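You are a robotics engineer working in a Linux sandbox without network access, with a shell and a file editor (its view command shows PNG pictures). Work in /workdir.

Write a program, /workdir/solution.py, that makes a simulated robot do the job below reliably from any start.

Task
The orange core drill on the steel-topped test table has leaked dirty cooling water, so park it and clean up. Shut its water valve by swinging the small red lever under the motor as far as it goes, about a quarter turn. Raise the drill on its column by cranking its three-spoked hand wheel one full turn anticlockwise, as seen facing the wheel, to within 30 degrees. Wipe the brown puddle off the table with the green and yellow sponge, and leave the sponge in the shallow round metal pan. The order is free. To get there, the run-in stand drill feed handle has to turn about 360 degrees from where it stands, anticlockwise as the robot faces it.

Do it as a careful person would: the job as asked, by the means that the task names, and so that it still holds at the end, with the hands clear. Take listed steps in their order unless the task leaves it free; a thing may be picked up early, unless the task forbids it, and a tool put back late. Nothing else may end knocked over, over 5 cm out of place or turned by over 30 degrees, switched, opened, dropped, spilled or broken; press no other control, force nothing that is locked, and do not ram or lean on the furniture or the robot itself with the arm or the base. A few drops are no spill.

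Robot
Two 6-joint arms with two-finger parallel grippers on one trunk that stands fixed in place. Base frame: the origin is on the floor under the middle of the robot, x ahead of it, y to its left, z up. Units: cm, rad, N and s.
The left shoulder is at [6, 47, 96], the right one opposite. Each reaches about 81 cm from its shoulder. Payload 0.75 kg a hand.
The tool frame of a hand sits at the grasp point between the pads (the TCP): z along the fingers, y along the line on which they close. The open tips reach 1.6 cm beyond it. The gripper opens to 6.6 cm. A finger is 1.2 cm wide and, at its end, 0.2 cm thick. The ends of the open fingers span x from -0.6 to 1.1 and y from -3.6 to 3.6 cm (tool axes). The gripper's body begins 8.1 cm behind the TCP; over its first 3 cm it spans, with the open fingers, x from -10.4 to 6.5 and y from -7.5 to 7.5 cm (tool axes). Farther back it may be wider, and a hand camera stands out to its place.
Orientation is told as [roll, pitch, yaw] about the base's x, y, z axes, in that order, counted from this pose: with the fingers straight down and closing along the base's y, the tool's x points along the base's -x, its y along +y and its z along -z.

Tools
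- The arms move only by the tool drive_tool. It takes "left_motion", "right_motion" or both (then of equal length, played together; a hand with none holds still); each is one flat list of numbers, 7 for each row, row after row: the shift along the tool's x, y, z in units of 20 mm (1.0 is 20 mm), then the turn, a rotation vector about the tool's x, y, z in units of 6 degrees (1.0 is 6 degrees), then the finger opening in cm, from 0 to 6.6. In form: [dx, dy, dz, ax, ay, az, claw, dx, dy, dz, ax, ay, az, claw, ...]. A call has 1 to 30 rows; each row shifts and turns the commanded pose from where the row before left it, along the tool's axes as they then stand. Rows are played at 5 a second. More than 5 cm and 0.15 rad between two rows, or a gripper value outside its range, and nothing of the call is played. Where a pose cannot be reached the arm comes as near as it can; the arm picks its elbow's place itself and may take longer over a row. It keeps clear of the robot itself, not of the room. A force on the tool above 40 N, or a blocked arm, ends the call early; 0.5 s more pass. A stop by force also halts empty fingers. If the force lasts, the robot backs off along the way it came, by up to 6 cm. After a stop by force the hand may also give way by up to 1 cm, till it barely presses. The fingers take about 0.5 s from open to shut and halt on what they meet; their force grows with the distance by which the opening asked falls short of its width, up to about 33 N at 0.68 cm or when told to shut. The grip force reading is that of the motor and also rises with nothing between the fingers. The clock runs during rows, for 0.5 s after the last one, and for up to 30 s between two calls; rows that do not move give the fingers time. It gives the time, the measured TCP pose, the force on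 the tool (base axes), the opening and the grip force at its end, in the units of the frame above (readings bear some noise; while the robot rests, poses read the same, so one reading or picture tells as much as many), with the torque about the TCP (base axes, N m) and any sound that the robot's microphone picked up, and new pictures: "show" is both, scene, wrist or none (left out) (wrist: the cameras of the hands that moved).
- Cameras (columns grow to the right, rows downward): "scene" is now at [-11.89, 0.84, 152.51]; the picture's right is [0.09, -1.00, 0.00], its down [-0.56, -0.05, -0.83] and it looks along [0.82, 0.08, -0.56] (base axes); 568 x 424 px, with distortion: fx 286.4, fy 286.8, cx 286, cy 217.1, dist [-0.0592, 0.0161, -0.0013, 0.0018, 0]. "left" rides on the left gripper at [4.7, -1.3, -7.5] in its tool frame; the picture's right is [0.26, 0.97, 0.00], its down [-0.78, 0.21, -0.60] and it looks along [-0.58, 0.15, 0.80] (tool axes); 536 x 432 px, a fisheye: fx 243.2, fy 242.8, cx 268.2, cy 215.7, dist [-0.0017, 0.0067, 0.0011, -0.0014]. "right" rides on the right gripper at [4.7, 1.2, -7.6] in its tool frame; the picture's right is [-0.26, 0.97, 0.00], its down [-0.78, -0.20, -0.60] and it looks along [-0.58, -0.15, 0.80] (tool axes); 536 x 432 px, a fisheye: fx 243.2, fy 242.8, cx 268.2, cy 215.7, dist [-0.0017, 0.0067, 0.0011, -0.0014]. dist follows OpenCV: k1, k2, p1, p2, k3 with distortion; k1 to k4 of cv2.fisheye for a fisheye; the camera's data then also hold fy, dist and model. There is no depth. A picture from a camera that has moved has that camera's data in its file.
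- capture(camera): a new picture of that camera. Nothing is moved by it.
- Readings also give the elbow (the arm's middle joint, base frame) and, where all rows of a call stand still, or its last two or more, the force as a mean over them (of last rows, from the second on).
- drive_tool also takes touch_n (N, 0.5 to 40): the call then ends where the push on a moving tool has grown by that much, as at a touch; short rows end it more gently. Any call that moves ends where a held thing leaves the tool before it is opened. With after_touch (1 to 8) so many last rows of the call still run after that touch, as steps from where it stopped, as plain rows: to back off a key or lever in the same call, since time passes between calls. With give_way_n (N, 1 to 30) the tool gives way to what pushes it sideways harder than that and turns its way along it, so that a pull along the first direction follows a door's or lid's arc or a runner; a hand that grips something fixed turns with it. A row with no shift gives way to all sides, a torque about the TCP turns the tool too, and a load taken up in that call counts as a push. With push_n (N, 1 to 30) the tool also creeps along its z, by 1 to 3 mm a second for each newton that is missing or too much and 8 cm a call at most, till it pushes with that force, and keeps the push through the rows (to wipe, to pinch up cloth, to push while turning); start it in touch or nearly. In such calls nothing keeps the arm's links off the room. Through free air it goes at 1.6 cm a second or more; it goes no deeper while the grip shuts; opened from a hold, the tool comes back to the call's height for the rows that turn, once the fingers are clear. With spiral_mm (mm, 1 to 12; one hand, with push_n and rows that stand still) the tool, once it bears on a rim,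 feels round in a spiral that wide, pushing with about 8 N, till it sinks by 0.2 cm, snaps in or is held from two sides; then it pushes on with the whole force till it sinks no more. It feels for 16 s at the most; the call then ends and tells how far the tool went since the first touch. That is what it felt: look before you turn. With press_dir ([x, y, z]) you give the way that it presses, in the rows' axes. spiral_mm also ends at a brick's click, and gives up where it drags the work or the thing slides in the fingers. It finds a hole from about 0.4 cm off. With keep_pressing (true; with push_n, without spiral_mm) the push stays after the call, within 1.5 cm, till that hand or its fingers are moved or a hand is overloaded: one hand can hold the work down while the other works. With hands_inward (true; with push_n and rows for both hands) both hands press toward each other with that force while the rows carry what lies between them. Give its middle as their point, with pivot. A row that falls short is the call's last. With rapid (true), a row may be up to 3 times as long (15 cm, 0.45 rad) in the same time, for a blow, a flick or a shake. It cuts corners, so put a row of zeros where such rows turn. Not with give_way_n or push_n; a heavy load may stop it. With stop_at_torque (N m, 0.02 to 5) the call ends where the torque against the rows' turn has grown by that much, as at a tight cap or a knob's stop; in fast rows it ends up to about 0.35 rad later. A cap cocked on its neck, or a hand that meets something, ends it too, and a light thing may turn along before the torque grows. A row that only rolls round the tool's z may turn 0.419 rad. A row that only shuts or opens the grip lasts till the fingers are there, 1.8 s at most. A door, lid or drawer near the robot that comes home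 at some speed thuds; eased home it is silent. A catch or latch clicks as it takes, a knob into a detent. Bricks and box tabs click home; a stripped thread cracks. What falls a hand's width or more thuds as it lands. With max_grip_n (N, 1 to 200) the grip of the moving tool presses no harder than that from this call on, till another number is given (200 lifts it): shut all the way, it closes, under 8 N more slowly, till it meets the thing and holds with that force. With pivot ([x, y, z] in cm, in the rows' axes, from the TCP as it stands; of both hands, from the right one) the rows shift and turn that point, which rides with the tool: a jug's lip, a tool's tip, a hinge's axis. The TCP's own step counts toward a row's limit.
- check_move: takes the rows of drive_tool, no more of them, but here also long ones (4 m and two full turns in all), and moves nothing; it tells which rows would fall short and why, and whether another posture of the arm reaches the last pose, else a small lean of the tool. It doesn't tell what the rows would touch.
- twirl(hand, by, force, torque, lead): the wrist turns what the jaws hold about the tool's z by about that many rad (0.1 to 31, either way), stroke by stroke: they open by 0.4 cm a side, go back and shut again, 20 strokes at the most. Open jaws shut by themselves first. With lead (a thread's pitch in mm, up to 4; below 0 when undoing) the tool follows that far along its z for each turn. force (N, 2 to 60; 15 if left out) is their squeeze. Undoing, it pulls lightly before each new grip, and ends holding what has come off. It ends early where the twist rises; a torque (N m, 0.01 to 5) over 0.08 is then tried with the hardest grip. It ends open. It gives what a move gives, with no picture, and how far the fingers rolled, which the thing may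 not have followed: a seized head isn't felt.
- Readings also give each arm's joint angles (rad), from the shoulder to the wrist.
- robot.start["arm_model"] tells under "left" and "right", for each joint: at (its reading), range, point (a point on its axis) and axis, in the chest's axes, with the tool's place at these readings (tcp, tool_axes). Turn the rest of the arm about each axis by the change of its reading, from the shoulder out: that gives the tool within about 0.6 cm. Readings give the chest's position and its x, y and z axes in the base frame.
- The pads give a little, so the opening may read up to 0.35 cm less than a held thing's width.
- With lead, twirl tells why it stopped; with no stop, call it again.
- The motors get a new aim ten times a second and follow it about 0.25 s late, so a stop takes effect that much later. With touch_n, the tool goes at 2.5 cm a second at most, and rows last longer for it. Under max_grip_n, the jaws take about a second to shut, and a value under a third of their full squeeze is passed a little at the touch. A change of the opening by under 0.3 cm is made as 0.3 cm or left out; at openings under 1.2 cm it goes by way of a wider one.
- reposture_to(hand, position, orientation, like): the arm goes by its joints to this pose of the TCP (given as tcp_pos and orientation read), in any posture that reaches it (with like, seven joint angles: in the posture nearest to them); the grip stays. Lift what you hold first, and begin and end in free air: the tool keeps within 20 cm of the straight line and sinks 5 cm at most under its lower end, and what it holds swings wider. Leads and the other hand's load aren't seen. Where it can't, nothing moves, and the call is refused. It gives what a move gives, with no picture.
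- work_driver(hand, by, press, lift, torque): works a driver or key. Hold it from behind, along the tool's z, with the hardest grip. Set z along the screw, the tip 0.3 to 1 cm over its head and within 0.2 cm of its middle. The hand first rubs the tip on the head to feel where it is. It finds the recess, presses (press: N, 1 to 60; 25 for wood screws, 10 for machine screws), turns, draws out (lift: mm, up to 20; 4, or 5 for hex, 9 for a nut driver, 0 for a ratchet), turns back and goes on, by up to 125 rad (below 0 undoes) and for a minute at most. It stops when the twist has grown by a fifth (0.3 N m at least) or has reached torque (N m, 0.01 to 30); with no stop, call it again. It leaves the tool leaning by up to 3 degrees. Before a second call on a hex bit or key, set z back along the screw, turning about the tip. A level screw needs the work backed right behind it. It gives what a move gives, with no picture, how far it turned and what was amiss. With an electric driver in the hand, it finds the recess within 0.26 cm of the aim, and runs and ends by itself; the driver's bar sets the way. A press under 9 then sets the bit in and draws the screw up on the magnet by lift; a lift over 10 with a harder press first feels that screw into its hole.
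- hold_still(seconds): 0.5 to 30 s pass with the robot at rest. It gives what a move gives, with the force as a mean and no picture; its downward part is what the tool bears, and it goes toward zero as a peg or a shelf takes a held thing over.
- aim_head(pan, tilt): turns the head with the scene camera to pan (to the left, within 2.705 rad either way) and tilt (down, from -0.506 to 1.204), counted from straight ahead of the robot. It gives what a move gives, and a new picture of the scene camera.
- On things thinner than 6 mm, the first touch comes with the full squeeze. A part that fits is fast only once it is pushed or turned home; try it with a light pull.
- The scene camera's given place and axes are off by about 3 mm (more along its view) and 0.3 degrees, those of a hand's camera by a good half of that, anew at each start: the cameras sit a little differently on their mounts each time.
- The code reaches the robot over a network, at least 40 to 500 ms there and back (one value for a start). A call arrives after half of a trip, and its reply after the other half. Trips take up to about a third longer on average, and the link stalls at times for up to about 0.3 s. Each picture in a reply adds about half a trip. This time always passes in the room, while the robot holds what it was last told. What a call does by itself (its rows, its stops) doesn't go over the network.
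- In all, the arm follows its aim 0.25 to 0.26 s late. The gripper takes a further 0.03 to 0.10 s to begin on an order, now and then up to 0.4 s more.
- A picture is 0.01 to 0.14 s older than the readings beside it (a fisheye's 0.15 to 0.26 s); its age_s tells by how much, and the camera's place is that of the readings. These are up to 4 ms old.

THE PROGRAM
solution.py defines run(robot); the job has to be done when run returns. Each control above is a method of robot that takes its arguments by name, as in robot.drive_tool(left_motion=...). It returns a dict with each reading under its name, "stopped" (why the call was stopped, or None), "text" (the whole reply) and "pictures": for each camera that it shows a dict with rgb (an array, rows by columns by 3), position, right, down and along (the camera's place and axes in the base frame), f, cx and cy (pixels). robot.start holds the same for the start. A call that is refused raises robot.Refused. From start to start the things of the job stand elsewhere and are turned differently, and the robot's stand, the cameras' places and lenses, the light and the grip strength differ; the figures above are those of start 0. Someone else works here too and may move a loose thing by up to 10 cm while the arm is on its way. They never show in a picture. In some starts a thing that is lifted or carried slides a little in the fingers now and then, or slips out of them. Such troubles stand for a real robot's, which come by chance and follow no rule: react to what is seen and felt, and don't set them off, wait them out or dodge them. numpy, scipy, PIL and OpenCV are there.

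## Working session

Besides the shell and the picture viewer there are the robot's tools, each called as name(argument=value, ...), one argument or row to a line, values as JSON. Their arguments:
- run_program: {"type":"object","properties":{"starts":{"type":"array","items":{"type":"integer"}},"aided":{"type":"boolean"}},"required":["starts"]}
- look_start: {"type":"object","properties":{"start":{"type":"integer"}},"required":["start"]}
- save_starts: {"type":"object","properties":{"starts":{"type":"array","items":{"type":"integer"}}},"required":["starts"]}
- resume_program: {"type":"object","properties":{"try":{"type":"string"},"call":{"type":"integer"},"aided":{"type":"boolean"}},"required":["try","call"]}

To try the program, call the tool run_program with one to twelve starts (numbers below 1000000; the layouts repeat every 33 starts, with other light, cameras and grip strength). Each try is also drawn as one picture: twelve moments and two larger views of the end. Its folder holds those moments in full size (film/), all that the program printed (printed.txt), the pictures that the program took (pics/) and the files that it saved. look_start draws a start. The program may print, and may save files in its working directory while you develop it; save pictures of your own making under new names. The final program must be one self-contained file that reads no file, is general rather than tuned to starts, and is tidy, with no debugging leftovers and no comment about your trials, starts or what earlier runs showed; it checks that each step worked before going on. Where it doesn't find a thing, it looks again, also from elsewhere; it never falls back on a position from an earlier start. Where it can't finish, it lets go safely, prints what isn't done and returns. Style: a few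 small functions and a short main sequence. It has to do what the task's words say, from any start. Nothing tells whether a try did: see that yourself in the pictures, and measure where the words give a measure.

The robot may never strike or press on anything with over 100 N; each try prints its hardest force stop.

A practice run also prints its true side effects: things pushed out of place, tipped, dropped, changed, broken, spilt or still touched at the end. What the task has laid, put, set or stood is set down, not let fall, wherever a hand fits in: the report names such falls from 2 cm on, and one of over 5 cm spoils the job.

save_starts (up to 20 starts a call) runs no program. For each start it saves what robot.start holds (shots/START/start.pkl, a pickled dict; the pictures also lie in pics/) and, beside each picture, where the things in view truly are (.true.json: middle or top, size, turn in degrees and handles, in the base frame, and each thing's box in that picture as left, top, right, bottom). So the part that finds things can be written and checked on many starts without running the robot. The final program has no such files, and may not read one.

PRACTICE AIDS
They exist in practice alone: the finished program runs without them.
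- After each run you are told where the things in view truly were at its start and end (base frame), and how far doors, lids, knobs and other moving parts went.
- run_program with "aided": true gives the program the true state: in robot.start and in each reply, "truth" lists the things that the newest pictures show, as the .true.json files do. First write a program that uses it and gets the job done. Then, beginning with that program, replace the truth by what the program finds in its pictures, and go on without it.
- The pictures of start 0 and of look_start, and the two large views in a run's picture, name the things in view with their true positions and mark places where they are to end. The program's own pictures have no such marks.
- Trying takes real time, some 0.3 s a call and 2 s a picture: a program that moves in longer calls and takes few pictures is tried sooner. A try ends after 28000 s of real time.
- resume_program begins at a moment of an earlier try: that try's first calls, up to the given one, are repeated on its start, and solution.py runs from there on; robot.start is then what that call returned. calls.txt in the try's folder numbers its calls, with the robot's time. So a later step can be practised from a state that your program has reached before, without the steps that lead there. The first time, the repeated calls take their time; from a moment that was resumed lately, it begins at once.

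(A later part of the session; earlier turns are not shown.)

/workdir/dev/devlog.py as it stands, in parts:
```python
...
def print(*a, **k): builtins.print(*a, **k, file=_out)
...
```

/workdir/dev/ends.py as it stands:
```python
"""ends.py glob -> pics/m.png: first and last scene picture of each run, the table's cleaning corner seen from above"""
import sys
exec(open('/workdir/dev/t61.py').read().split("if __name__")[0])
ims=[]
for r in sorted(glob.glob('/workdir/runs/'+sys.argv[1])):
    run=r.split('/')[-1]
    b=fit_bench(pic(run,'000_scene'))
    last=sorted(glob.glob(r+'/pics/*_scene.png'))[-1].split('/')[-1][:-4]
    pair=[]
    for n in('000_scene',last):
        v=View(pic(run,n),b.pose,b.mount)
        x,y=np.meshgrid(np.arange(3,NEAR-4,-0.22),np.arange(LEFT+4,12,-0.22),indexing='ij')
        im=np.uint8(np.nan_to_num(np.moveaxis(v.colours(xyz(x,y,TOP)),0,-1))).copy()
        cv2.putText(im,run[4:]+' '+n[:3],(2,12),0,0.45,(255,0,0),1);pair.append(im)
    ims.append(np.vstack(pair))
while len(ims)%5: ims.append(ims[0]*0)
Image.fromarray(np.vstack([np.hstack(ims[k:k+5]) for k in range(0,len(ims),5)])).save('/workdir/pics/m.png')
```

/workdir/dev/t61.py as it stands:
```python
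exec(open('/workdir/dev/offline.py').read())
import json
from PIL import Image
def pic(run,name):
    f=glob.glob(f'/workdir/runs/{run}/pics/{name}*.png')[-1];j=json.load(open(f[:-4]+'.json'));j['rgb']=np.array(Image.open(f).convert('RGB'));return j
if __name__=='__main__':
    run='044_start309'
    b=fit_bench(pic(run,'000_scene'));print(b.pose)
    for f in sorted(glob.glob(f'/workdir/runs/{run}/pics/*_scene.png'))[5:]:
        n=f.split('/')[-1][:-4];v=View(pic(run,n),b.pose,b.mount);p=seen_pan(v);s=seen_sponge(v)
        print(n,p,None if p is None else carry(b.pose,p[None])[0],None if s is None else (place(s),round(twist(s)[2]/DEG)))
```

View /workdir/pics/z603.png

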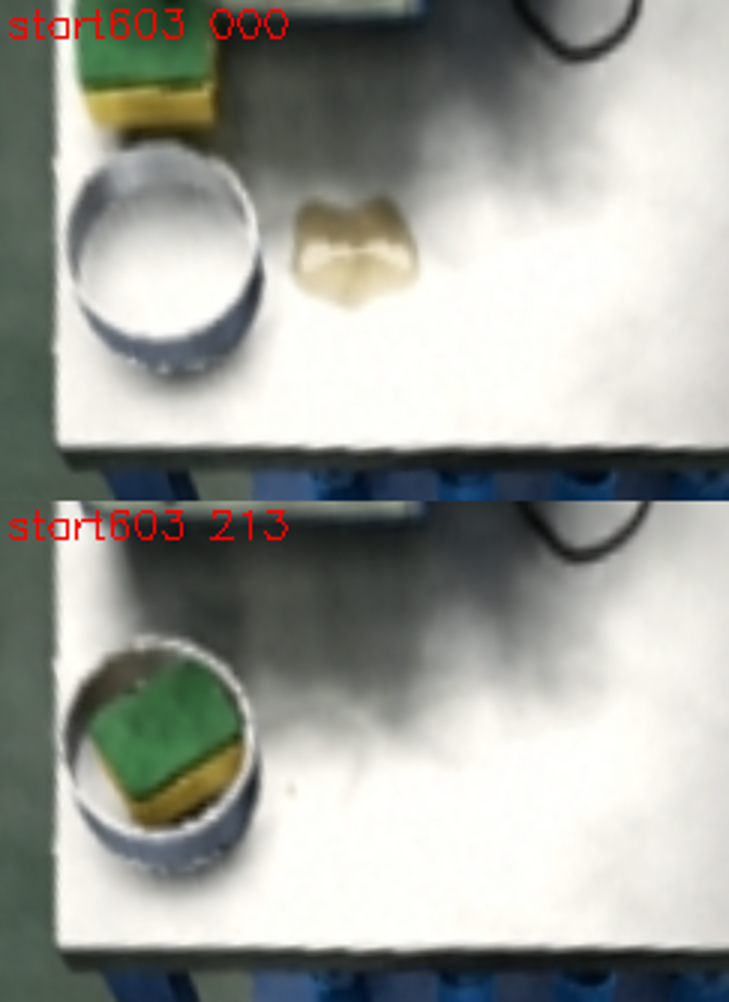

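```bash
cd /workdir; ls runs/070_start603/pics/*.png | tail -8; python3 - <<'EOF'
from PIL import Image
import glob
fs=sorted(glob.glob('runs/070_start603/pics/*_left.png'))[-3:]
ims=[Image.open(f).convert('RGB') for f in fs]
s=Image.open(sorted(glob.glob('runs/070_start603/pics/*_scene.png'))[-1]).convert('RGB')
W=Image.new('RGB',(536*2,432*2))
for k,im in enumerate(ims): W.paste(im,(536*(k%2),432*(k//2)))
W.paste(s.crop((200,240,334,348)).resize((536,432),Image.NEAREST),(536,432))
W.save('pics/z603b.png'); print(fs)
EOF
cat src/p6_table.py
```

```text
runs/070_start603/pics/164_left.png
runs/070_start603/pics/173_scene.png
runs/070_start603/pics/193_scene.png
runs/070_start603/pics/194_left.png
runs/070_start603/pics/195_scene.png
runs/070_start603/pics/204_left.png
runs/070_start603/pics/212_scene.png
runs/070_start603/pics/213_scene.png
['runs/070_start603/pics/164_left.png', 'runs/070_start603/pics/194_left.png', 'runs/070_start603/pics/204_left.png']
# ---------------------------------------------------------------- finding the sponge, the pan and the puddle

def front_of_table(z, step):
    return xyz(*np.meshgrid(np.arange(NEAR - 4, 3, step), np.arange(10, LEFT + 6, step), indexing="ij"), z)


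def scourer(red, green, blue, purity=0.48):
    """Where the colour is that of the sponge's green top."""
    return (2 * green - red - blue > purity * green + 7) & (green > 1.25 * red)


def seen_sponge(view):
    """The frame of the sponge, x along it, from its green top, which is paler at a slant; None if not seen."""
    plane = front_of_table(TOP + SPONGE[Z], 0.1)
    colours = view.colours(plane)
    for points in patches(plane, scourer(*colours)) + patches(plane, scourer(*colours, purity=0.3)):
        middle, along, length, width = oblong(points)
        sponge, sight = turn(Z, np.arctan2(along[Y], along[X])), middle - place(view.pose)
        across = unit(np.cross(sight, [0, 0, 1]))
        scale = norm(across @ sponge[:3, :3] * SPONGE) / (np.sqrt(12) * (points @ across).std())
        if 0.7 < scale < 1.25 and 8.4 < length * scale < 12.5 and 5.6 < width * scale < 9:
            return shift(middle + sight * (scale - 1) * (norm(sight) < 25) - xyz(z=SPONGE[Z] / 2)) @ sponge
    return None


def fit_sponge(view, sponge):
    """The frame of the sponge, tilt included, from the outline of its green layer."""
    outward = xyz([1, 0, -1, 0], [0, 1, 0, -1])
    in_view = outward @ place(inv(sponge) @ view.pose) > np.abs(outward) @ SPONGE / 2
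    sunk = np.where(in_view[:, None], xyz(z=0.7), 0.06 * outward + xyz(z=0.1))
    middles = (outward + xyz(z=1)) * SPONGE / 2 - sunk
    edges = middles[:, None] + np.cross([0, 0, 1], outward)[:, None] * SPONGE * [[0.38], [-0.38]]
    sponge, share = fit_outline(view, sponge, edges[:, ::-1], lambda r, g, b: -np.maximum(g - np.maximum(r, b), 0) / 8,
                                np.repeat([3, 0.1], 3), (25, 12, 6))
    if share < 0.6:
        raise Failed("the sponge does not lie as expected")
    return sponge


def rim_match(view, middles):
    """How well the pan's bright rim shows, for each of these places for the middle of its floor."""
    round_, radii = np.arange(0, 360, 5)[:, None] * DEG, PAN_RADIUS + np.array([-0.7, -0.15, 0.4])
    rings, match = xyz(radii * np.cos(round_), radii * np.sin(round_), PAN_HEIGHT), []
    for some in np.array_split(middles, 20):
        colours = view.colours(some[:, None, None] + rings)
        grey = np.where(colours.min(0) > 0.6 * colours.max(0) + 15, colours.min(0), np.nan)
        inner, rim, outer = np.moveaxis(np.log(grey + 20) / 0.12, -1, 0)
        match.append(np.nan_to_num(np.clip([rim - inner, rim - outer], -1, 1)).mean((0, 2)))
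    return np.concatenate(match)


def seen_pan(view):
    """The middle of the pan's floor; None if not seen."""
    middles = xyz(*grid(np.arange(NEAR, -6, 0.3), np.arange(25, LEFT, 0.3)), TOP)
    match = rim_match(view, middles)
    return middles[match.argmax()] if match.max() > 0.23 else None


def pan_offset(view, expected):
    """How far from its expected place the pan shows round the held sponge; None if it does not show."""
    offsets = xyz(*grid(*[np.arange(-4, 4.1, 0.25)] * 2, [-1, -0.5, 0, 0.5, 1]))
    match = rim_match(view, expected + offsets) - 0.01 * norm(offsets, axis=1)
    return offsets[match.argmax()] * xyz(1, 1) if match.max() > 0.14 else None


def seen_stains(view):
    """The patches of the table top that are tinted brown, largest first; the sponge's yellow is left out."""
    plane = front_of_table(TOP, 0.15)
    red, green, blue = view.colours(plane)
    steel = (gap(plane + xyz(z=3), FIXTURES) > 2.9) & (gap(plane, FIXTURES[:1]) < 0.1) & (red > 70) & (blue < 235)
    tint = (red - blue) / (red + 20)
    tint -= np.median(tint[steel]) if steel.any() else 0
    sponge = cv2.dilate(np.uint8((tint > 0.47) & (red > 70) | scourer(red, green, blue)), np.ones((25, 25))) > 0
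    brown = cv2.morphologyEx(np.uint8(steel & ~sponge & (tint > 0.09)), cv2.MORPH_OPEN, np.ones((5, 5)))
    return patches(plane, cv2.morphologyEx(brown, cv2.MORPH_CLOSE, np.ones((11, 11))))  # closed across the glints


def seen_puddle(view):
    """Points of the puddle, a stain about as large as a palm; None if not seen, or only in part."""
    return next((stain for stain in seen_stains(view) if 2100 < len(stain) < 4000), None)


def seen_dirt(view, bench):
    """The brown water that is left where the puddle was, apart from what the pan mirrors; None if there is none."""
    points = np.vstack(seen_stains(view) + [np.empty((0, 3))])
    points = points[gap(points, balls(bench.puddle[::25], 0)) < 1.5]
    points = points[norm(points - bench.pan, axis=1) > PAN_RADIUS + 2.5]
    return points if len(points) > 50 else None
```

View /workdir/pics/z603b.png

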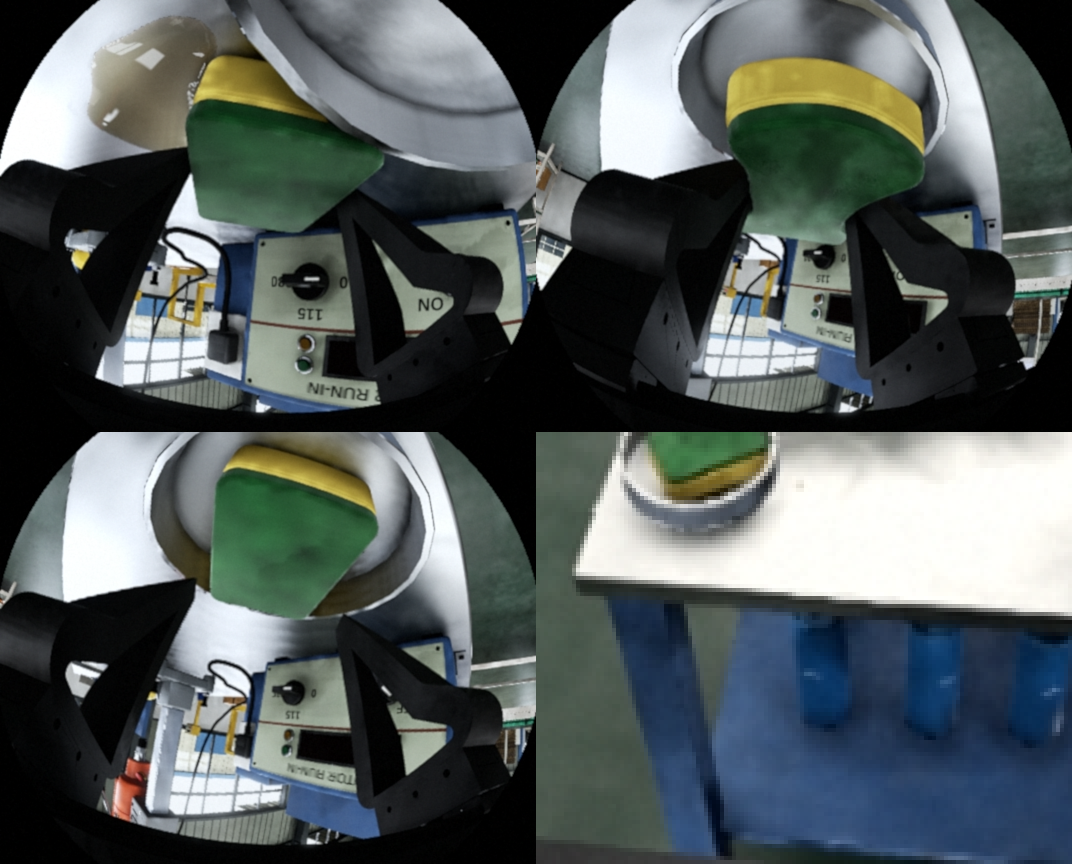

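run_program(
  starts=[612,613,614,615,616,617,618,619,620,621,622,623],
)

```text
start 612: the program ran to its end; ended at 263 s after 157 calls; force stops 3, the hardest at 40 N; side effects: none; picture: runs/071_start612/film.png
truly, at the start (base frame, cm): run-in stand drill water valve middle [73.3, -27.5, 92.1], turned to 80.0 degrees (shut 0.0, open 80.0); run-in stand drill feed handle middle [66.2, -19.2, 108.5], turned to 0.1 degrees (shut 0.0, open 360.0); sponge middle [65.9, 36.6, 73.6]; drip pan middle [51.5, 33.0, 73.5], turned -90.0 degrees
truly, at the end (base frame, cm): run-in stand drill water valve middle [73.3, -25.9, 102.9], turned to 0.0 degrees (shut 0.0, open 80.0); run-in stand drill feed handle middle [66.2, -19.2, 117.1], turned to -352.7 degrees (shut 0.0, open 360.0); sponge middle [50.6, 33.3, 73.9]; drip pan middle [50.8, 32.9, 73.5], turned -88.0 degrees
truly, parts that move: run-in stand drill water valve turns from 0 (shut) to 80 (open) degrees: 80 at the start, -0 to 80 on the way, 0 at the end; run-in stand drill feed handle turns from 0 (shut) to 360 (open) degrees: 0.1 at the start, -353.6 to 1.2 on the way, -352.7 at the end; run-in stand drill carriage slides from 0 (shut) to 260 (open) mm: -0 at the start, -0.3 to 86.4 on the way, 86.2 at the end; run-in stand drill switch turns from -25 (shut) to 25 (open) degrees: -25 at the start, -25 to -25 on the way, -25 at the end; run-in stand drill carriage lock turns from 0 (shut) to 180 (open) degrees: 0 at the start, 0 to 0 on the way, -0 at the end; run-in stand drill spindle turns from 0 (shut) to 360 (open) degrees: 0 at the start, 0 to 0 on the way, 0 at the end; run-in stand power switch turns from 0 (shut) to 90 (open) degrees: 0 at the start, 0 to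 0 on the way, 0 at the end; run-in stand volts dial turns from 0 (shut) to 180 (open) degrees: 0 at the start, 0 to 0 on the way, 0 at the end
Done: raise the drill.
Done: shut the water valve.
Done: take the hand clear of the drill.
Done: wipe up and leave the sponge in the pan.
Done: take the hand clear of the table.

start 613: the program ran to its end; ended at 215 s after 143 calls; force stops 3, the hardest at 40 N; side effects: none; picture: runs/071_start613/film.png
truly, at the start (base frame, cm): run-in stand drill water valve middle [73.3, -27.5, 92.1], turned to 80.0 degrees (shut 0.0, open 80.0); run-in stand drill feed handle middle [66.2, -19.2, 108.5], turned to 0.1 degrees (shut 0.0, open 360.0); sponge middle [67.6, 35.1, 73.6]; drip pan middle [51.8, 36.0, 73.5], turned -14.0 degrees
truly, at the end (base frame, cm): run-in stand drill water valve middle [73.3, -25.9, 103.1], turned to 0.0 degrees (shut 0.0, open 80.0); run-in stand drill feed handle middle [66.2, -19.2, 117.3], turned to -360.5 degrees (shut 0.0, open 360.0); sponge middle [52.1, 36.4, 73.9]; drip pan middle [51.5, 35.7, 73.5], turned -15.0 degrees
truly, parts that move: run-in stand drill water valve turns from 0 (shut) to 80 (open) degrees: 80 at the start, -0 to 80 on the way, 0 at the end; run-in stand drill feed handle turns from 0 (shut) to 360 (open) degrees: 0.1 at the start, -361.4 to 0.3 on the way, -360.5 at the end; run-in stand drill carriage slides from 0 (shut) to 260 (open) mm: -0 at the start, -0.1 to 88.3 on the way, 88.1 at the end; run-in stand drill switch turns from -25 (shut) to 25 (open) degrees: -25 at the start, -25 to -25 on the way, -25 at the end; run-in stand drill carriage lock turns from 0 (shut) to 180 (open) degrees: 0 at the start, 0 to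 0 on the way, -0 at the end; run-in stand drill spindle turns from 0 (shut) to 360 (open) degrees: 0 at the start, 0 to 0 on the way, 0 at the end; run-in stand volts dial turns from 0 (shut) to 180 (open) degrees: 0 at the start, 0 to 0 on the way, 0 at the end; run-in stand power switch turns from 0 (shut) to 90 (open) degrees: 0 at the start, 0 to 0 on the way, 0 at the end
Done: raise the drill.
Done: shut the water valve.
Done: take the hand clear of the drill.
Done: wipe up and leave the sponge in the pan.
Done: take the hand clear of the table.

start 614: the program ran to its end; ended at 273 s after 142 calls; force stops 4, the hardest at 40 N; side effects: none; picture: runs/071_start614/film.png
truly, at the start (base frame, cm): run-in stand drill water valve middle [78.3, -32.5, 92.1], turned to 80.0 degrees (shut 0.0, open 80.0); run-in stand drill feed handle middle [71.2, -24.2, 108.5], turned to 0.1 degrees (shut 0.0, open 360.0); sponge middle [73.8, 27.7, 73.6]; drip pan middle [56.5, 28.0, 73.5], turned -90.0 degrees
truly, at the end (base frame, cm): run-in stand drill water valve middle [78.3, -30.9, 103.1], turned to 0.0 degrees (shut 0.0, open 80.0); run-in stand drill feed handle middle [71.2, -24.2, 117.3], turned to -361.7 degrees (shut 0.0, open 360.0); sponge middle [57.0, 28.6, 73.9]; drip pan middle [56.5, 28.2, 73.5], turned -89.0 degrees
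truly, parts that move: run-in stand drill water valve turns from 0 (shut) to 80 (open) degrees: 80 at the start, -0 to 80 on the way, 0 at the end; run-in stand drill feed handle turns from 0 (shut) to 360 (open) degrees: 0.1 at the start, -362.5 to 2.1 on the way, -361.7 at the end; run-in stand drill switch turns from -25 (shut) to 25 (open) degrees: -25 at the start, -25 to -25 on the way, -25 at the end; run-in stand drill carriage slides from 0 (shut) to 260 (open) mm: -0 at the start, -0.5 to 88.6 on the way, 88.4 at the end; run-in stand drill carriage lock turns from 0 (shut) to 180 (open) degrees: 0 at the start, 0 to 0 on the way, -0 at the end; run-in stand drill spindle turns from 0 (shut) to 360 (open) degrees: 0 at the start, 0 to 0 on the way, 0 at the end; run-in stand power switch turns from 0 (shut) to 90 (open) degrees: 0 at the start, 0 to 0 on the way, 0 at the end; run-in stand volts dial turns from 0 (shut) to 180 (open) degrees: 0 at the start, 0 to 0 on the way, 0 at the end
Done: raise the drill.
Done: shut the water valve.
Done: take the hand clear of the drill.
Done: wipe up and leave the sponge in the pan.
Done: take the hand clear of the table.

start 615: the program ran to its end; ended at 274 s after 146 calls; force stops 2, the hardest at 40 N; side effects: none; picture: runs/071_start615/film.png
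truly, at the start (base frame, cm): run-in stand drill water valve middle [73.3, -32.5, 92.1], turned to 80.0 degrees (shut 0.0, open 80.0); run-in stand drill feed handle middle [66.2, -24.2, 108.5], turned to 0.1 degrees (shut 0.0, open 360.0); sponge middle [70.4, 31.7, 73.6]; drip pan middle [54.2, 31.2, 73.5], turned -101.0 degrees
truly, at the end (base frame, cm): run-in stand drill water valve middle [73.3, -30.9, 103.2], turned to 0.0 degrees (shut 0.0, open 80.0); run-in stand drill feed handle middle [66.2, -24.2, 117.4], turned to -362.7 degrees (shut 0.0, open 360.0); sponge middle [53.2, 30.7, 73.9]; drip pan middle [54.2, 31.4, 73.5], turned -101.0 degrees
truly, parts that move: run-in stand drill water valve turns from 0 (shut) to 80 (open) degrees: 80 at the start, -0 to 80 on the way, 0 at the end; run-in stand drill feed handle turns from 0 (shut) to 360 (open) degrees: 0.1 at the start, -363.4 to 2.5 on the way, -362.7 at the end; run-in stand drill switch turns from -25 (shut) to 25 (open) degrees: -25 at the start, -25 to -25 on the way, -25 at the end; run-in stand drill carriage slides from 0 (shut) to 260 (open) mm: -0 at the start, -0.6 to 88.8 on the way, 88.6 at the end; run-in stand drill carriage lock turns from 0 (shut) to 180 (open) degrees: 0 at the start, 0 to 0 on the way, -0 at the end; run-in stand drill spindle turns from 0 (shut) to 360 (open) degrees: 0 at the start, 0 to 0 on the way, 0 at the end; run-in stand volts dial turns from 0 (shut) to 180 (open) degrees: 0 at the start, 0 to 0 on the way, 0 at the end; run-in stand power switch turns from 0 (shut) to 90 (open) degrees: 0 at the start, 0 to 0 on the way, 0 at the end
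Done: raise the drill.
Done: shut the water valve.
Done: take the hand clear of the drill.
Done: wipe up and leave the sponge in the pan.
Done: take the hand clear of the table.

start 616: the program ran to its end; ended at 266 s after 171 calls; force stops 1, the hardest at 40 N; side effects: none; picture: runs/071_start616/film.png
truly, at the start (base frame, cm): run-in stand drill water valve middle [73.3, -32.5, 92.1], turned to 80.0 degrees (shut 0.0, open 80.0); run-in stand drill feed handle middle [66.2, -24.2, 108.5], turned to 0.1 degrees (shut 0.0, open 360.0); sponge middle [69.8, 28.9, 73.6]; drip pan middle [51.5, 28.0, 73.5], turned -90.0 degrees
truly, at the end (base frame, cm): run-in stand drill water valve middle [73.3, -30.9, 102.9], turned to 0.0 degrees (shut 0.0, open 80.0); run-in stand drill feed handle middle [66.2, -24.2, 117.2], turned to -354.0 degrees (shut 0.0, open 360.0); sponge middle [52.0, 29.0, 73.9]; drip pan middle [52.0, 29.1, 73.5], turned -92.0 degrees
truly, parts that move: run-in stand drill water valve turns from 0 (shut) to 80 (open) degrees: 80 at the start, -0 to 80 on the way, 0 at the end; run-in stand drill feed handle turns from 0 (shut) to 360 (open) degrees: 0.1 at the start, -354.8 to 0.5 on the way, -354 at the end; run-in stand drill carriage slides from 0 (shut) to 260 (open) mm: -0 at the start, -0.1 to 86.7 on the way, 86.5 at the end; run-in stand drill switch turns from -25 (shut) to 25 (open) degrees: -25 at the start, -25 to -25 on the way, -25 at the end; run-in stand drill carriage lock turns from 0 (shut) to 180 (open) degrees: 0 at the start, 0 to 0 on the way, -0 at the end; run-in stand drill spindle turns from 0 (shut) to 360 (open) degrees: 0 at the start, 0 to 0 on the way, 0 at the end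; run-in stand power switch turns from 0 (shut) to 90 (open) degrees: 0 at the start, 0 to 0 on the way, 0 at the end; run-in stand volts dial turns from 0 (shut) to 180 (open) degrees: 0 at the start, 0 to 0 on the way, 0 at the end
Done: raise the drill.
Done: shut the water valve.
Done: take the hand clear of the drill.
Done: wipe up and leave the sponge in the pan.
Done: take the hand clear of the table.

start 617: the program ran to its end; ended at 248 s after 143 calls; force stops 2, the hardest at 40 N; side effects: none; picture: runs/071_start617/film.png
truly, at the start (base frame, cm): run-in stand drill water valve middle [73.3, -27.5, 92.1], turned to 80.0 degrees (shut 0.0, open 80.0); run-in stand drill feed handle middle [66.2, -19.2, 108.5], turned to 0.1 degrees (shut 0.0, open 360.0); sponge middle [65.2, 32.2, 73.6]; drip pan middle [51.5, 33.0, 73.5], turned -90.0 degrees
truly, at the end (base frame, cm): run-in stand drill water valve middle [73.3, -25.9, 102.7], turned to 0.0 degrees (shut 0.0, open 80.0); run-in stand drill feed handle middle [66.2, -19.2, 116.9], turned to -345.4 degrees (shut 0.0, open 360.0); sponge middle [52.3, 33.7, 73.9]; drip pan middle [51.8, 33.6, 73.5], turned -89.0 degrees
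truly, parts that move: run-in stand drill water valve turns from 0 (shut) to 80 (open) degrees: 80 at the start, -0 to 80 on the way, 0 at the end; run-in stand drill feed handle turns from 0 (shut) to 360 (open) degrees: 0.1 at the start, -346.3 to 0.1 on the way, -345.4 at the end; run-in stand drill carriage slides from 0 (shut) to 260 (open) mm: -0 at the start, -0 to 84.6 on the way, 84.4 at the end; run-in stand drill switch turns from -25 (shut) to 25 (open) degrees: -25 at the start, -25 to -25 on the way, -25 at the end; run-in stand drill carriage lock turns from 0 (shut) to 180 (open) degrees: 0 at the start, 0 to 0 on the way, -0 at the end; run-in stand drill spindle turns from 0 (shut) to 360 (open) degrees: 0 at the start, 0 to 0 on the way, 0 at the end; run-in stand power switch turns from 0 (shut) to 90 (open) degrees: 0 at the start, 0 to 0 on the way, 0 at the end; run-in stand volts dial turns from 0 (shut) to 180 (open) degrees: 0 at the start, 0 to 0 on the way, 0 at the end
Done: raise the drill.
Done: shut the water valve.
Done: take the hand clear of the drill.
Done: wipe up and leave the sponge in the pan.
Done: take the hand clear of the table.

start 618: the program ran to its end; ended at 217 s after 144 calls; force stops 4, the hardest at 40 N; side effects: none; picture: runs/071_start618/film.png
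truly, at the start (base frame, cm): run-in stand drill water valve middle [73.3, -32.5, 92.1], turned to 80.0 degrees (shut 0.0, open 80.0); run-in stand drill feed handle middle [66.2, -24.2, 108.5], turned to 0.1 degrees (shut 0.0, open 360.0); sponge middle [69.6, 29.0, 73.6]; drip pan middle [53.2, 30.1, 73.5], turned -73.0 degrees
truly, at the end (base frame, cm): run-in stand drill water valve middle [73.3, -30.9, 103.4], turned to 0.0 degrees (shut 0.0, open 80.0); run-in stand drill feed handle middle [66.2, -24.2, 117.6], turned to -371.2 degrees (shut 0.0, open 360.0); sponge middle [53.7, 29.8, 73.9]; drip pan middle [53.2, 30.4, 73.5], turned -73.0 degrees
truly, parts that move: run-in stand drill water valve turns from 0 (shut) to 80 (open) degrees: 80 at the start, -0 to 80 on the way, 0 at the end; run-in stand drill feed handle turns from 0 (shut) to 360 (open) degrees: 0.1 at the start, -371.9 to 2.5 on the way, -371.2 at the end; run-in stand drill carriage slides from 0 (shut) to 260 (open) mm: -0 at the start, -0.6 to 90.9 on the way, 90.7 at the end; run-in stand drill switch turns from -25 (shut) to 25 (open) degrees: -25 at the start, -25 to -25 on the way, -25 at the end; run-in stand drill carriage lock turns from 0 (shut) to 180 (open) degrees: 0 at the start, 0 to 0 on the way, -0 at the end; run-in stand drill spindle turns from 0 (shut) to 360 (open) degrees: 0 at the start, 0 to 0 on the way, 0 at the end; run-in stand volts dial turns from 0 (shut) to 180 (open) degrees: 0 at the start, 0 to 0 on the way, 0 at the end; run-in stand power switch turns from 0 (shut) to 90 (open) degrees: 0 at the start, 0 to 0 on the way, 0 at the end
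Done: raise the drill.
Done: shut the water valve.
Done: take the hand clear of the drill.
Done: wipe up and leave the sponge in the pan.
Done: take the hand clear of the table.

start 619: the program ran to its end; ended at 241 s after 156 calls; force stops 0; side effects: none; picture: runs/071_start619/film.png
truly, at the start (base frame, cm): run-in stand drill water valve middle [73.3, -32.5, 92.1], turned to 80.0 degrees (shut 0.0, open 80.0); run-in stand drill feed handle middle [66.2, -24.2, 108.5], turned to 0.1 degrees (shut 0.0, open 360.0); sponge middle [67.9, 25.9, 73.6]; drip pan middle [53.3, 31.6, 73.5], turned -5.0 degrees
truly, at the end (base frame, cm): run-in stand drill water valve middle [73.3, -30.9, 103.0], turned to 0.0 degrees (shut 0.0, open 80.0); run-in stand drill feed handle middle [66.2, -24.2, 117.2], turned to -355.2 degrees (shut 0.0, open 360.0); sponge middle [54.0, 31.1, 73.9]; drip pan middle [53.7, 31.7, 73.5], turned -4.0 degrees
truly, parts that move: run-in stand drill water valve turns from 0 (shut) to 80 (open) degrees: 80 at the start, -0 to 80 on the way, 0 at the end; run-in stand drill feed handle turns from 0 (shut) to 360 (open) degrees: 0.1 at the start, -355.3 to 0.1 on the way, -355.2 at the end; run-in stand drill carriage slides from 0 (shut) to 260 (open) mm: -0 at the start, -0 to 86.8 on the way, 86.8 at the end; run-in stand drill switch turns from -25 (shut) to 25 (open) degrees: -25 at the start, -25 to -25 on the way, -25 at the end; run-in stand drill carriage lock turns from 0 (shut) to 180 (open) degrees: 0 at the start, 0 to 0 on the way, -0 at the end; run-in stand drill spindle turns from 0 (shut) to 360 (open) degrees: 0 at the start, 0 to 0 on the way, 0 at the end; run-in stand volts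 dial turns from 0 (shut) to 180 (open) degrees: 0 at the start, 0 to 0 on the way, 0 at the end; run-in stand power switch turns from 0 (shut) to 90 (open) degrees: 0 at the start, 0 to 0 on the way, 0 at the end
Done: raise the drill.
Done: shut the water valve.
Done: take the hand clear of the drill.
Done: wipe up and leave the sponge in the pan.
Done: take the hand clear of the table.

start 620: the program ran to its end; ended at 272 s after 160 calls; force stops 2, the hardest at 40 N; side effects: none; picture: runs/071_start620/film.png
truly, at the start (base frame, cm): run-in stand drill water valve middle [73.3, -32.5, 92.1], turned to 80.0 degrees (shut 0.0, open 80.0); run-in stand drill feed handle middle [66.2, -24.2, 108.5], turned to 0.1 degrees (shut 0.0, open 360.0); sponge middle [68.5, 31.3, 73.6]; drip pan middle [51.5, 28.0, 73.5], turned -90.0 degrees
truly, at the end (base frame, cm): run-in stand drill water valve middle [73.3, -30.9, 103.1], turned to 0.0 degrees (shut 0.0, open 80.0); run-in stand drill feed handle middle [66.2, -24.2, 117.3], turned to -361.2 degrees (shut 0.0, open 360.0); sponge middle [49.4, 27.2, 73.9]; drip pan middle [50.3, 27.4, 73.5], turned -87.0 degrees
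truly, parts that move: run-in stand drill water valve turns from 0 (shut) to 80 (open) degrees: 80 at the start, -0 to 80 on the way, 0 at the end; run-in stand drill feed handle turns from 0 (shut) to 360 (open) degrees: 0.1 at the start, -362 to 1.7 on the way, -361.2 at the end; run-in stand drill carriage slides from 0 (shut) to 260 (open) mm: -0 at the start, -0.4 to 88.4 on the way, 88.3 at the end; run-in stand drill switch turns from -25 (shut) to 25 (open) degrees: -25 at the start, -25 to -25 on the way, -25 at the end; run-in stand drill carriage lock turns from 0 (shut) to 180 (open) degrees: 0 at the start, 0 to 0 on the way, -0 at the end; run-in stand drill spindle turns from 0 (shut) to 360 (open) degrees: 0 at the start, 0 to 0 on the way, 0 at the end; run-in stand volts dial turns from 0 (shut) to 180 (open) degrees: 0 at the start, 0 to 0 on the way, 0 at the end; run-in stand power switch turns from 0 (shut) to 90 (open) degrees: 0 at the start, 0 to 0 on the way, 0 at the end
Done: raise the drill.
Done: shut the water valve.
Done: take the hand clear of the drill.
Done: wipe up and leave the sponge in the pan.
Done: take the hand clear of the table.

start 621: the program ran to its end; ended at 191 s after 128 calls; force stops 1, the hardest at 40 N; side effects: none; picture: runs/071_start621/film.png
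truly, at the start (base frame, cm): run-in stand drill water valve middle [73.3, -32.5, 92.1], turned to 80.0 degrees (shut 0.0, open 80.0); run-in stand drill feed handle middle [66.2, -24.2, 108.5], turned to 0.1 degrees (shut 0.0, open 360.0); sponge middle [65.5, 32.5, 73.6]; drip pan middle [51.5, 28.0, 73.5], turned -90.0 degrees
truly, at the end (base frame, cm): run-in stand drill water valve middle [73.3, -30.9, 102.8], turned to 0.0 degrees (shut 0.0, open 80.0); run-in stand drill feed handle middle [66.2, -24.2, 117.0], turned to -346.1 degrees (shut 0.0, open 360.0); sponge middle [52.3, 27.7, 73.9]; drip pan middle [51.7, 28.4, 73.5], turned -89.0 degrees
truly, parts that move: run-in stand drill water valve turns from 0 (shut) to 80 (open) degrees: 80 at the start, -0 to 80 on the way, 0 at the end; run-in stand drill feed handle turns from 0 (shut) to 360 (open) degrees: 0.1 at the start, -347 to 0.7 on the way, -346.1 at the end; run-in stand drill switch turns from -25 (shut) to 25 (open) degrees: -25 at the start, -25 to -25 on the way, -25 at the end; run-in stand drill carriage slides from 0 (shut) to 260 (open) mm: -0 at the start, -0.2 to 84.8 on the way, 84.6 at the end; run-in stand drill carriage lock turns from 0 (shut) to 180 (open) degrees: 0 at the start, 0 to 0 on the way, -0 at the end; run-in stand drill spindle turns from 0 (shut) to 360 (open) degrees: 0 at the start, 0 to 0 on the way, 0 at the end; run-in stand power switch turns from 0 (shut) to 90 (open) degrees: 0 at the start, 0 to 0 on the way, 0 at the end; run-in stand volts dial turns from 0 (shut) to 180 (open) degrees: 0 at the start, 0 to 0 on the way, 0 at the end
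Done: raise the drill.
Done: shut the water valve.
Done: take the hand clear of the drill.
Done: wipe up and leave the sponge in the pan.
Done: take the hand clear of the table.

start 622: the program ran to its end; ended at 295 s after 206 calls; force stops 3, the hardest at 40 N; side effects: none; picture: runs/071_start622/film.png
truly, at the start (base frame, cm): run-in stand drill water valve middle [74.9, 35.9, 92.1], turned to 80.0 degrees (shut 0.0, open 80.0); run-in stand drill feed handle middle [63.9, 36.8, 108.5], turned to 0.1 degrees (shut 0.0, open 360.0); sponge middle [24.1, 76.2, 73.6]; drip pan middle [16.6, 63.3, 73.5], turned -45.0 degrees; run-in stand drill carriage lock middle [62.5, 50.6, 109.0], turned to 0.0 degrees (shut 0.0, open 180.0); run-in stand drill plug middle [53.6, 66.3, 86.0], turned -45.0 degrees; run-in stand drill switch middle [71.7, 41.8, 123.3], turned to -25.0 degrees (shut -25.0, open 25.0)
truly, at the end (base frame, cm): run-in stand drill water valve middle [73.7, 37.1, 102.9], turned to 0.0 degrees (shut 0.0, open 80.0); run-in stand drill feed handle middle [63.9, 36.8, 117.1], turned to -350.0 degrees (shut 0.0, open 360.0); sponge middle [15.9, 64.4, 73.9]; drip pan middle [16.4, 64.2, 73.5], turned -44.0 degrees; run-in stand drill carriage lock middle [62.5, 50.6, 117.6], turned to -0.0 degrees (shut 0.0, open 180.0); run-in stand drill plug middle [53.6, 66.3, 86.0], turned -45.0 degrees; run-in stand drill switch middle [71.7, 41.8, 131.8], turned to -25.0 degrees (shut -25.0, open 25.0)
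truly, parts that move: run-in stand drill water valve turns from 0 (shut) to 80 (open) degrees: 80 at the start, -0 to 80 on the way, 0 at the end; run-in stand drill feed handle turns from 0 (shut) to 360 (open) degrees: 0.1 at the start, -352.6 to 1.6 on the way, -350 at the end; run-in stand drill carriage lock turns from 0 (shut) to 180 (open) degrees: 0 at the start, 0 to 0 on the way, -0 at the end; run-in stand drill switch turns from -25 (shut) to 25 (open) degrees: -25 at the start, -25 to -25 on the way, -25 at the end; run-in stand drill carriage slides from 0 (shut) to 260 (open) mm: -0 at the start, -0.4 to 86.2 on the way, 85.5 at the end; run-in stand volts dial turns from 0 (shut) to 180 (open) degrees: 0 at the start, 0 to 0 on the way, 0 at the end; run-in stand drill spindle turns from 0 (shut) to 360 (open) degrees: 0 at the start, 0 to 0 on the way, 0 at the end; run-in stand power switch turns from 0 (shut) to 90 (open) degrees: 0 at the start, 0 to 0 on the way, 0 at the end
Done: raise the drill.
Done: shut the water valve.
Done: take the hand clear of the drill.
Done: wipe up and leave the sponge in the pan.
Done: take the hand clear of the table.

start 623: the program ran to its end; ended at 265 s after 142 calls; force stops 3, the hardest at 40 N; side effects: none; picture: runs/071_start623/film.png
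truly, at the start (base frame, cm): run-in stand drill water valve middle [73.3, -27.5, 92.1], turned to 80.0 degrees (shut 0.0, open 80.0); run-in stand drill feed handle middle [66.2, -19.2, 108.5], turned to 0.1 degrees (shut 0.0, open 360.0); sponge middle [66.3, 31.8, 73.6]; drip pan middle [51.5, 33.0, 73.5], turned -90.0 degrees
truly, at the end (base frame, cm): run-in stand drill water valve middle [73.3, -25.9, 102.9], turned to 0.0 degrees (shut 0.0, open 80.0); run-in stand drill feed handle middle [66.2, -19.2, 117.1], turned to -352.6 degrees (shut 0.0, open 360.0); sponge middle [52.0, 33.0, 73.9]; drip pan middle [51.4, 32.7, 73.5], turned -90.0 degrees
truly, parts that move: run-in stand drill water valve turns from 0 (shut) to 80 (open) degrees: 80 at the start, -0 to 80 on the way, 0 at the end; run-in stand drill feed handle turns from 0 (shut) to 360 (open) degrees: 0.1 at the start, -353.4 to 2 on the way, -352.6 at the end; run-in stand drill carriage slides from 0 (shut) to 260 (open) mm: -0 at the start, -0.5 to 86.4 on the way, 86.1 at the end; run-in stand drill switch turns from -25 (shut) to 25 (open) degrees: -25 at the start, -25 to -25 on the way, -25 at the end; run-in stand drill carriage lock turns from 0 (shut) to 180 (open) degrees: 0 at the start, 0 to 0 on the way, -0 at the end; run-in stand drill spindle turns from 0 (shut) to 360 (open) degrees: 0 at the start, 0 to 0 on the way, 0 at the end; run-in stand volts dial turns from 0 (shut) to 180 (open) degrees: 0 at the start, 0 to 0 on the way, 0 at the end; run-in stand power switch turns from 0 (shut) to 90 (open) degrees: 0 at the start, 0 to 0 on the way, 0 at the end
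Done: raise the drill.
Done: shut the water valve.
Done: take the hand clear of the drill.
Done: wipe up and leave the sponge in the pan.
Done: take the hand clear of the table.
```

```bash
cd /workdir; python3 dev/ends.py '071*'
```

```text
(no output)
```

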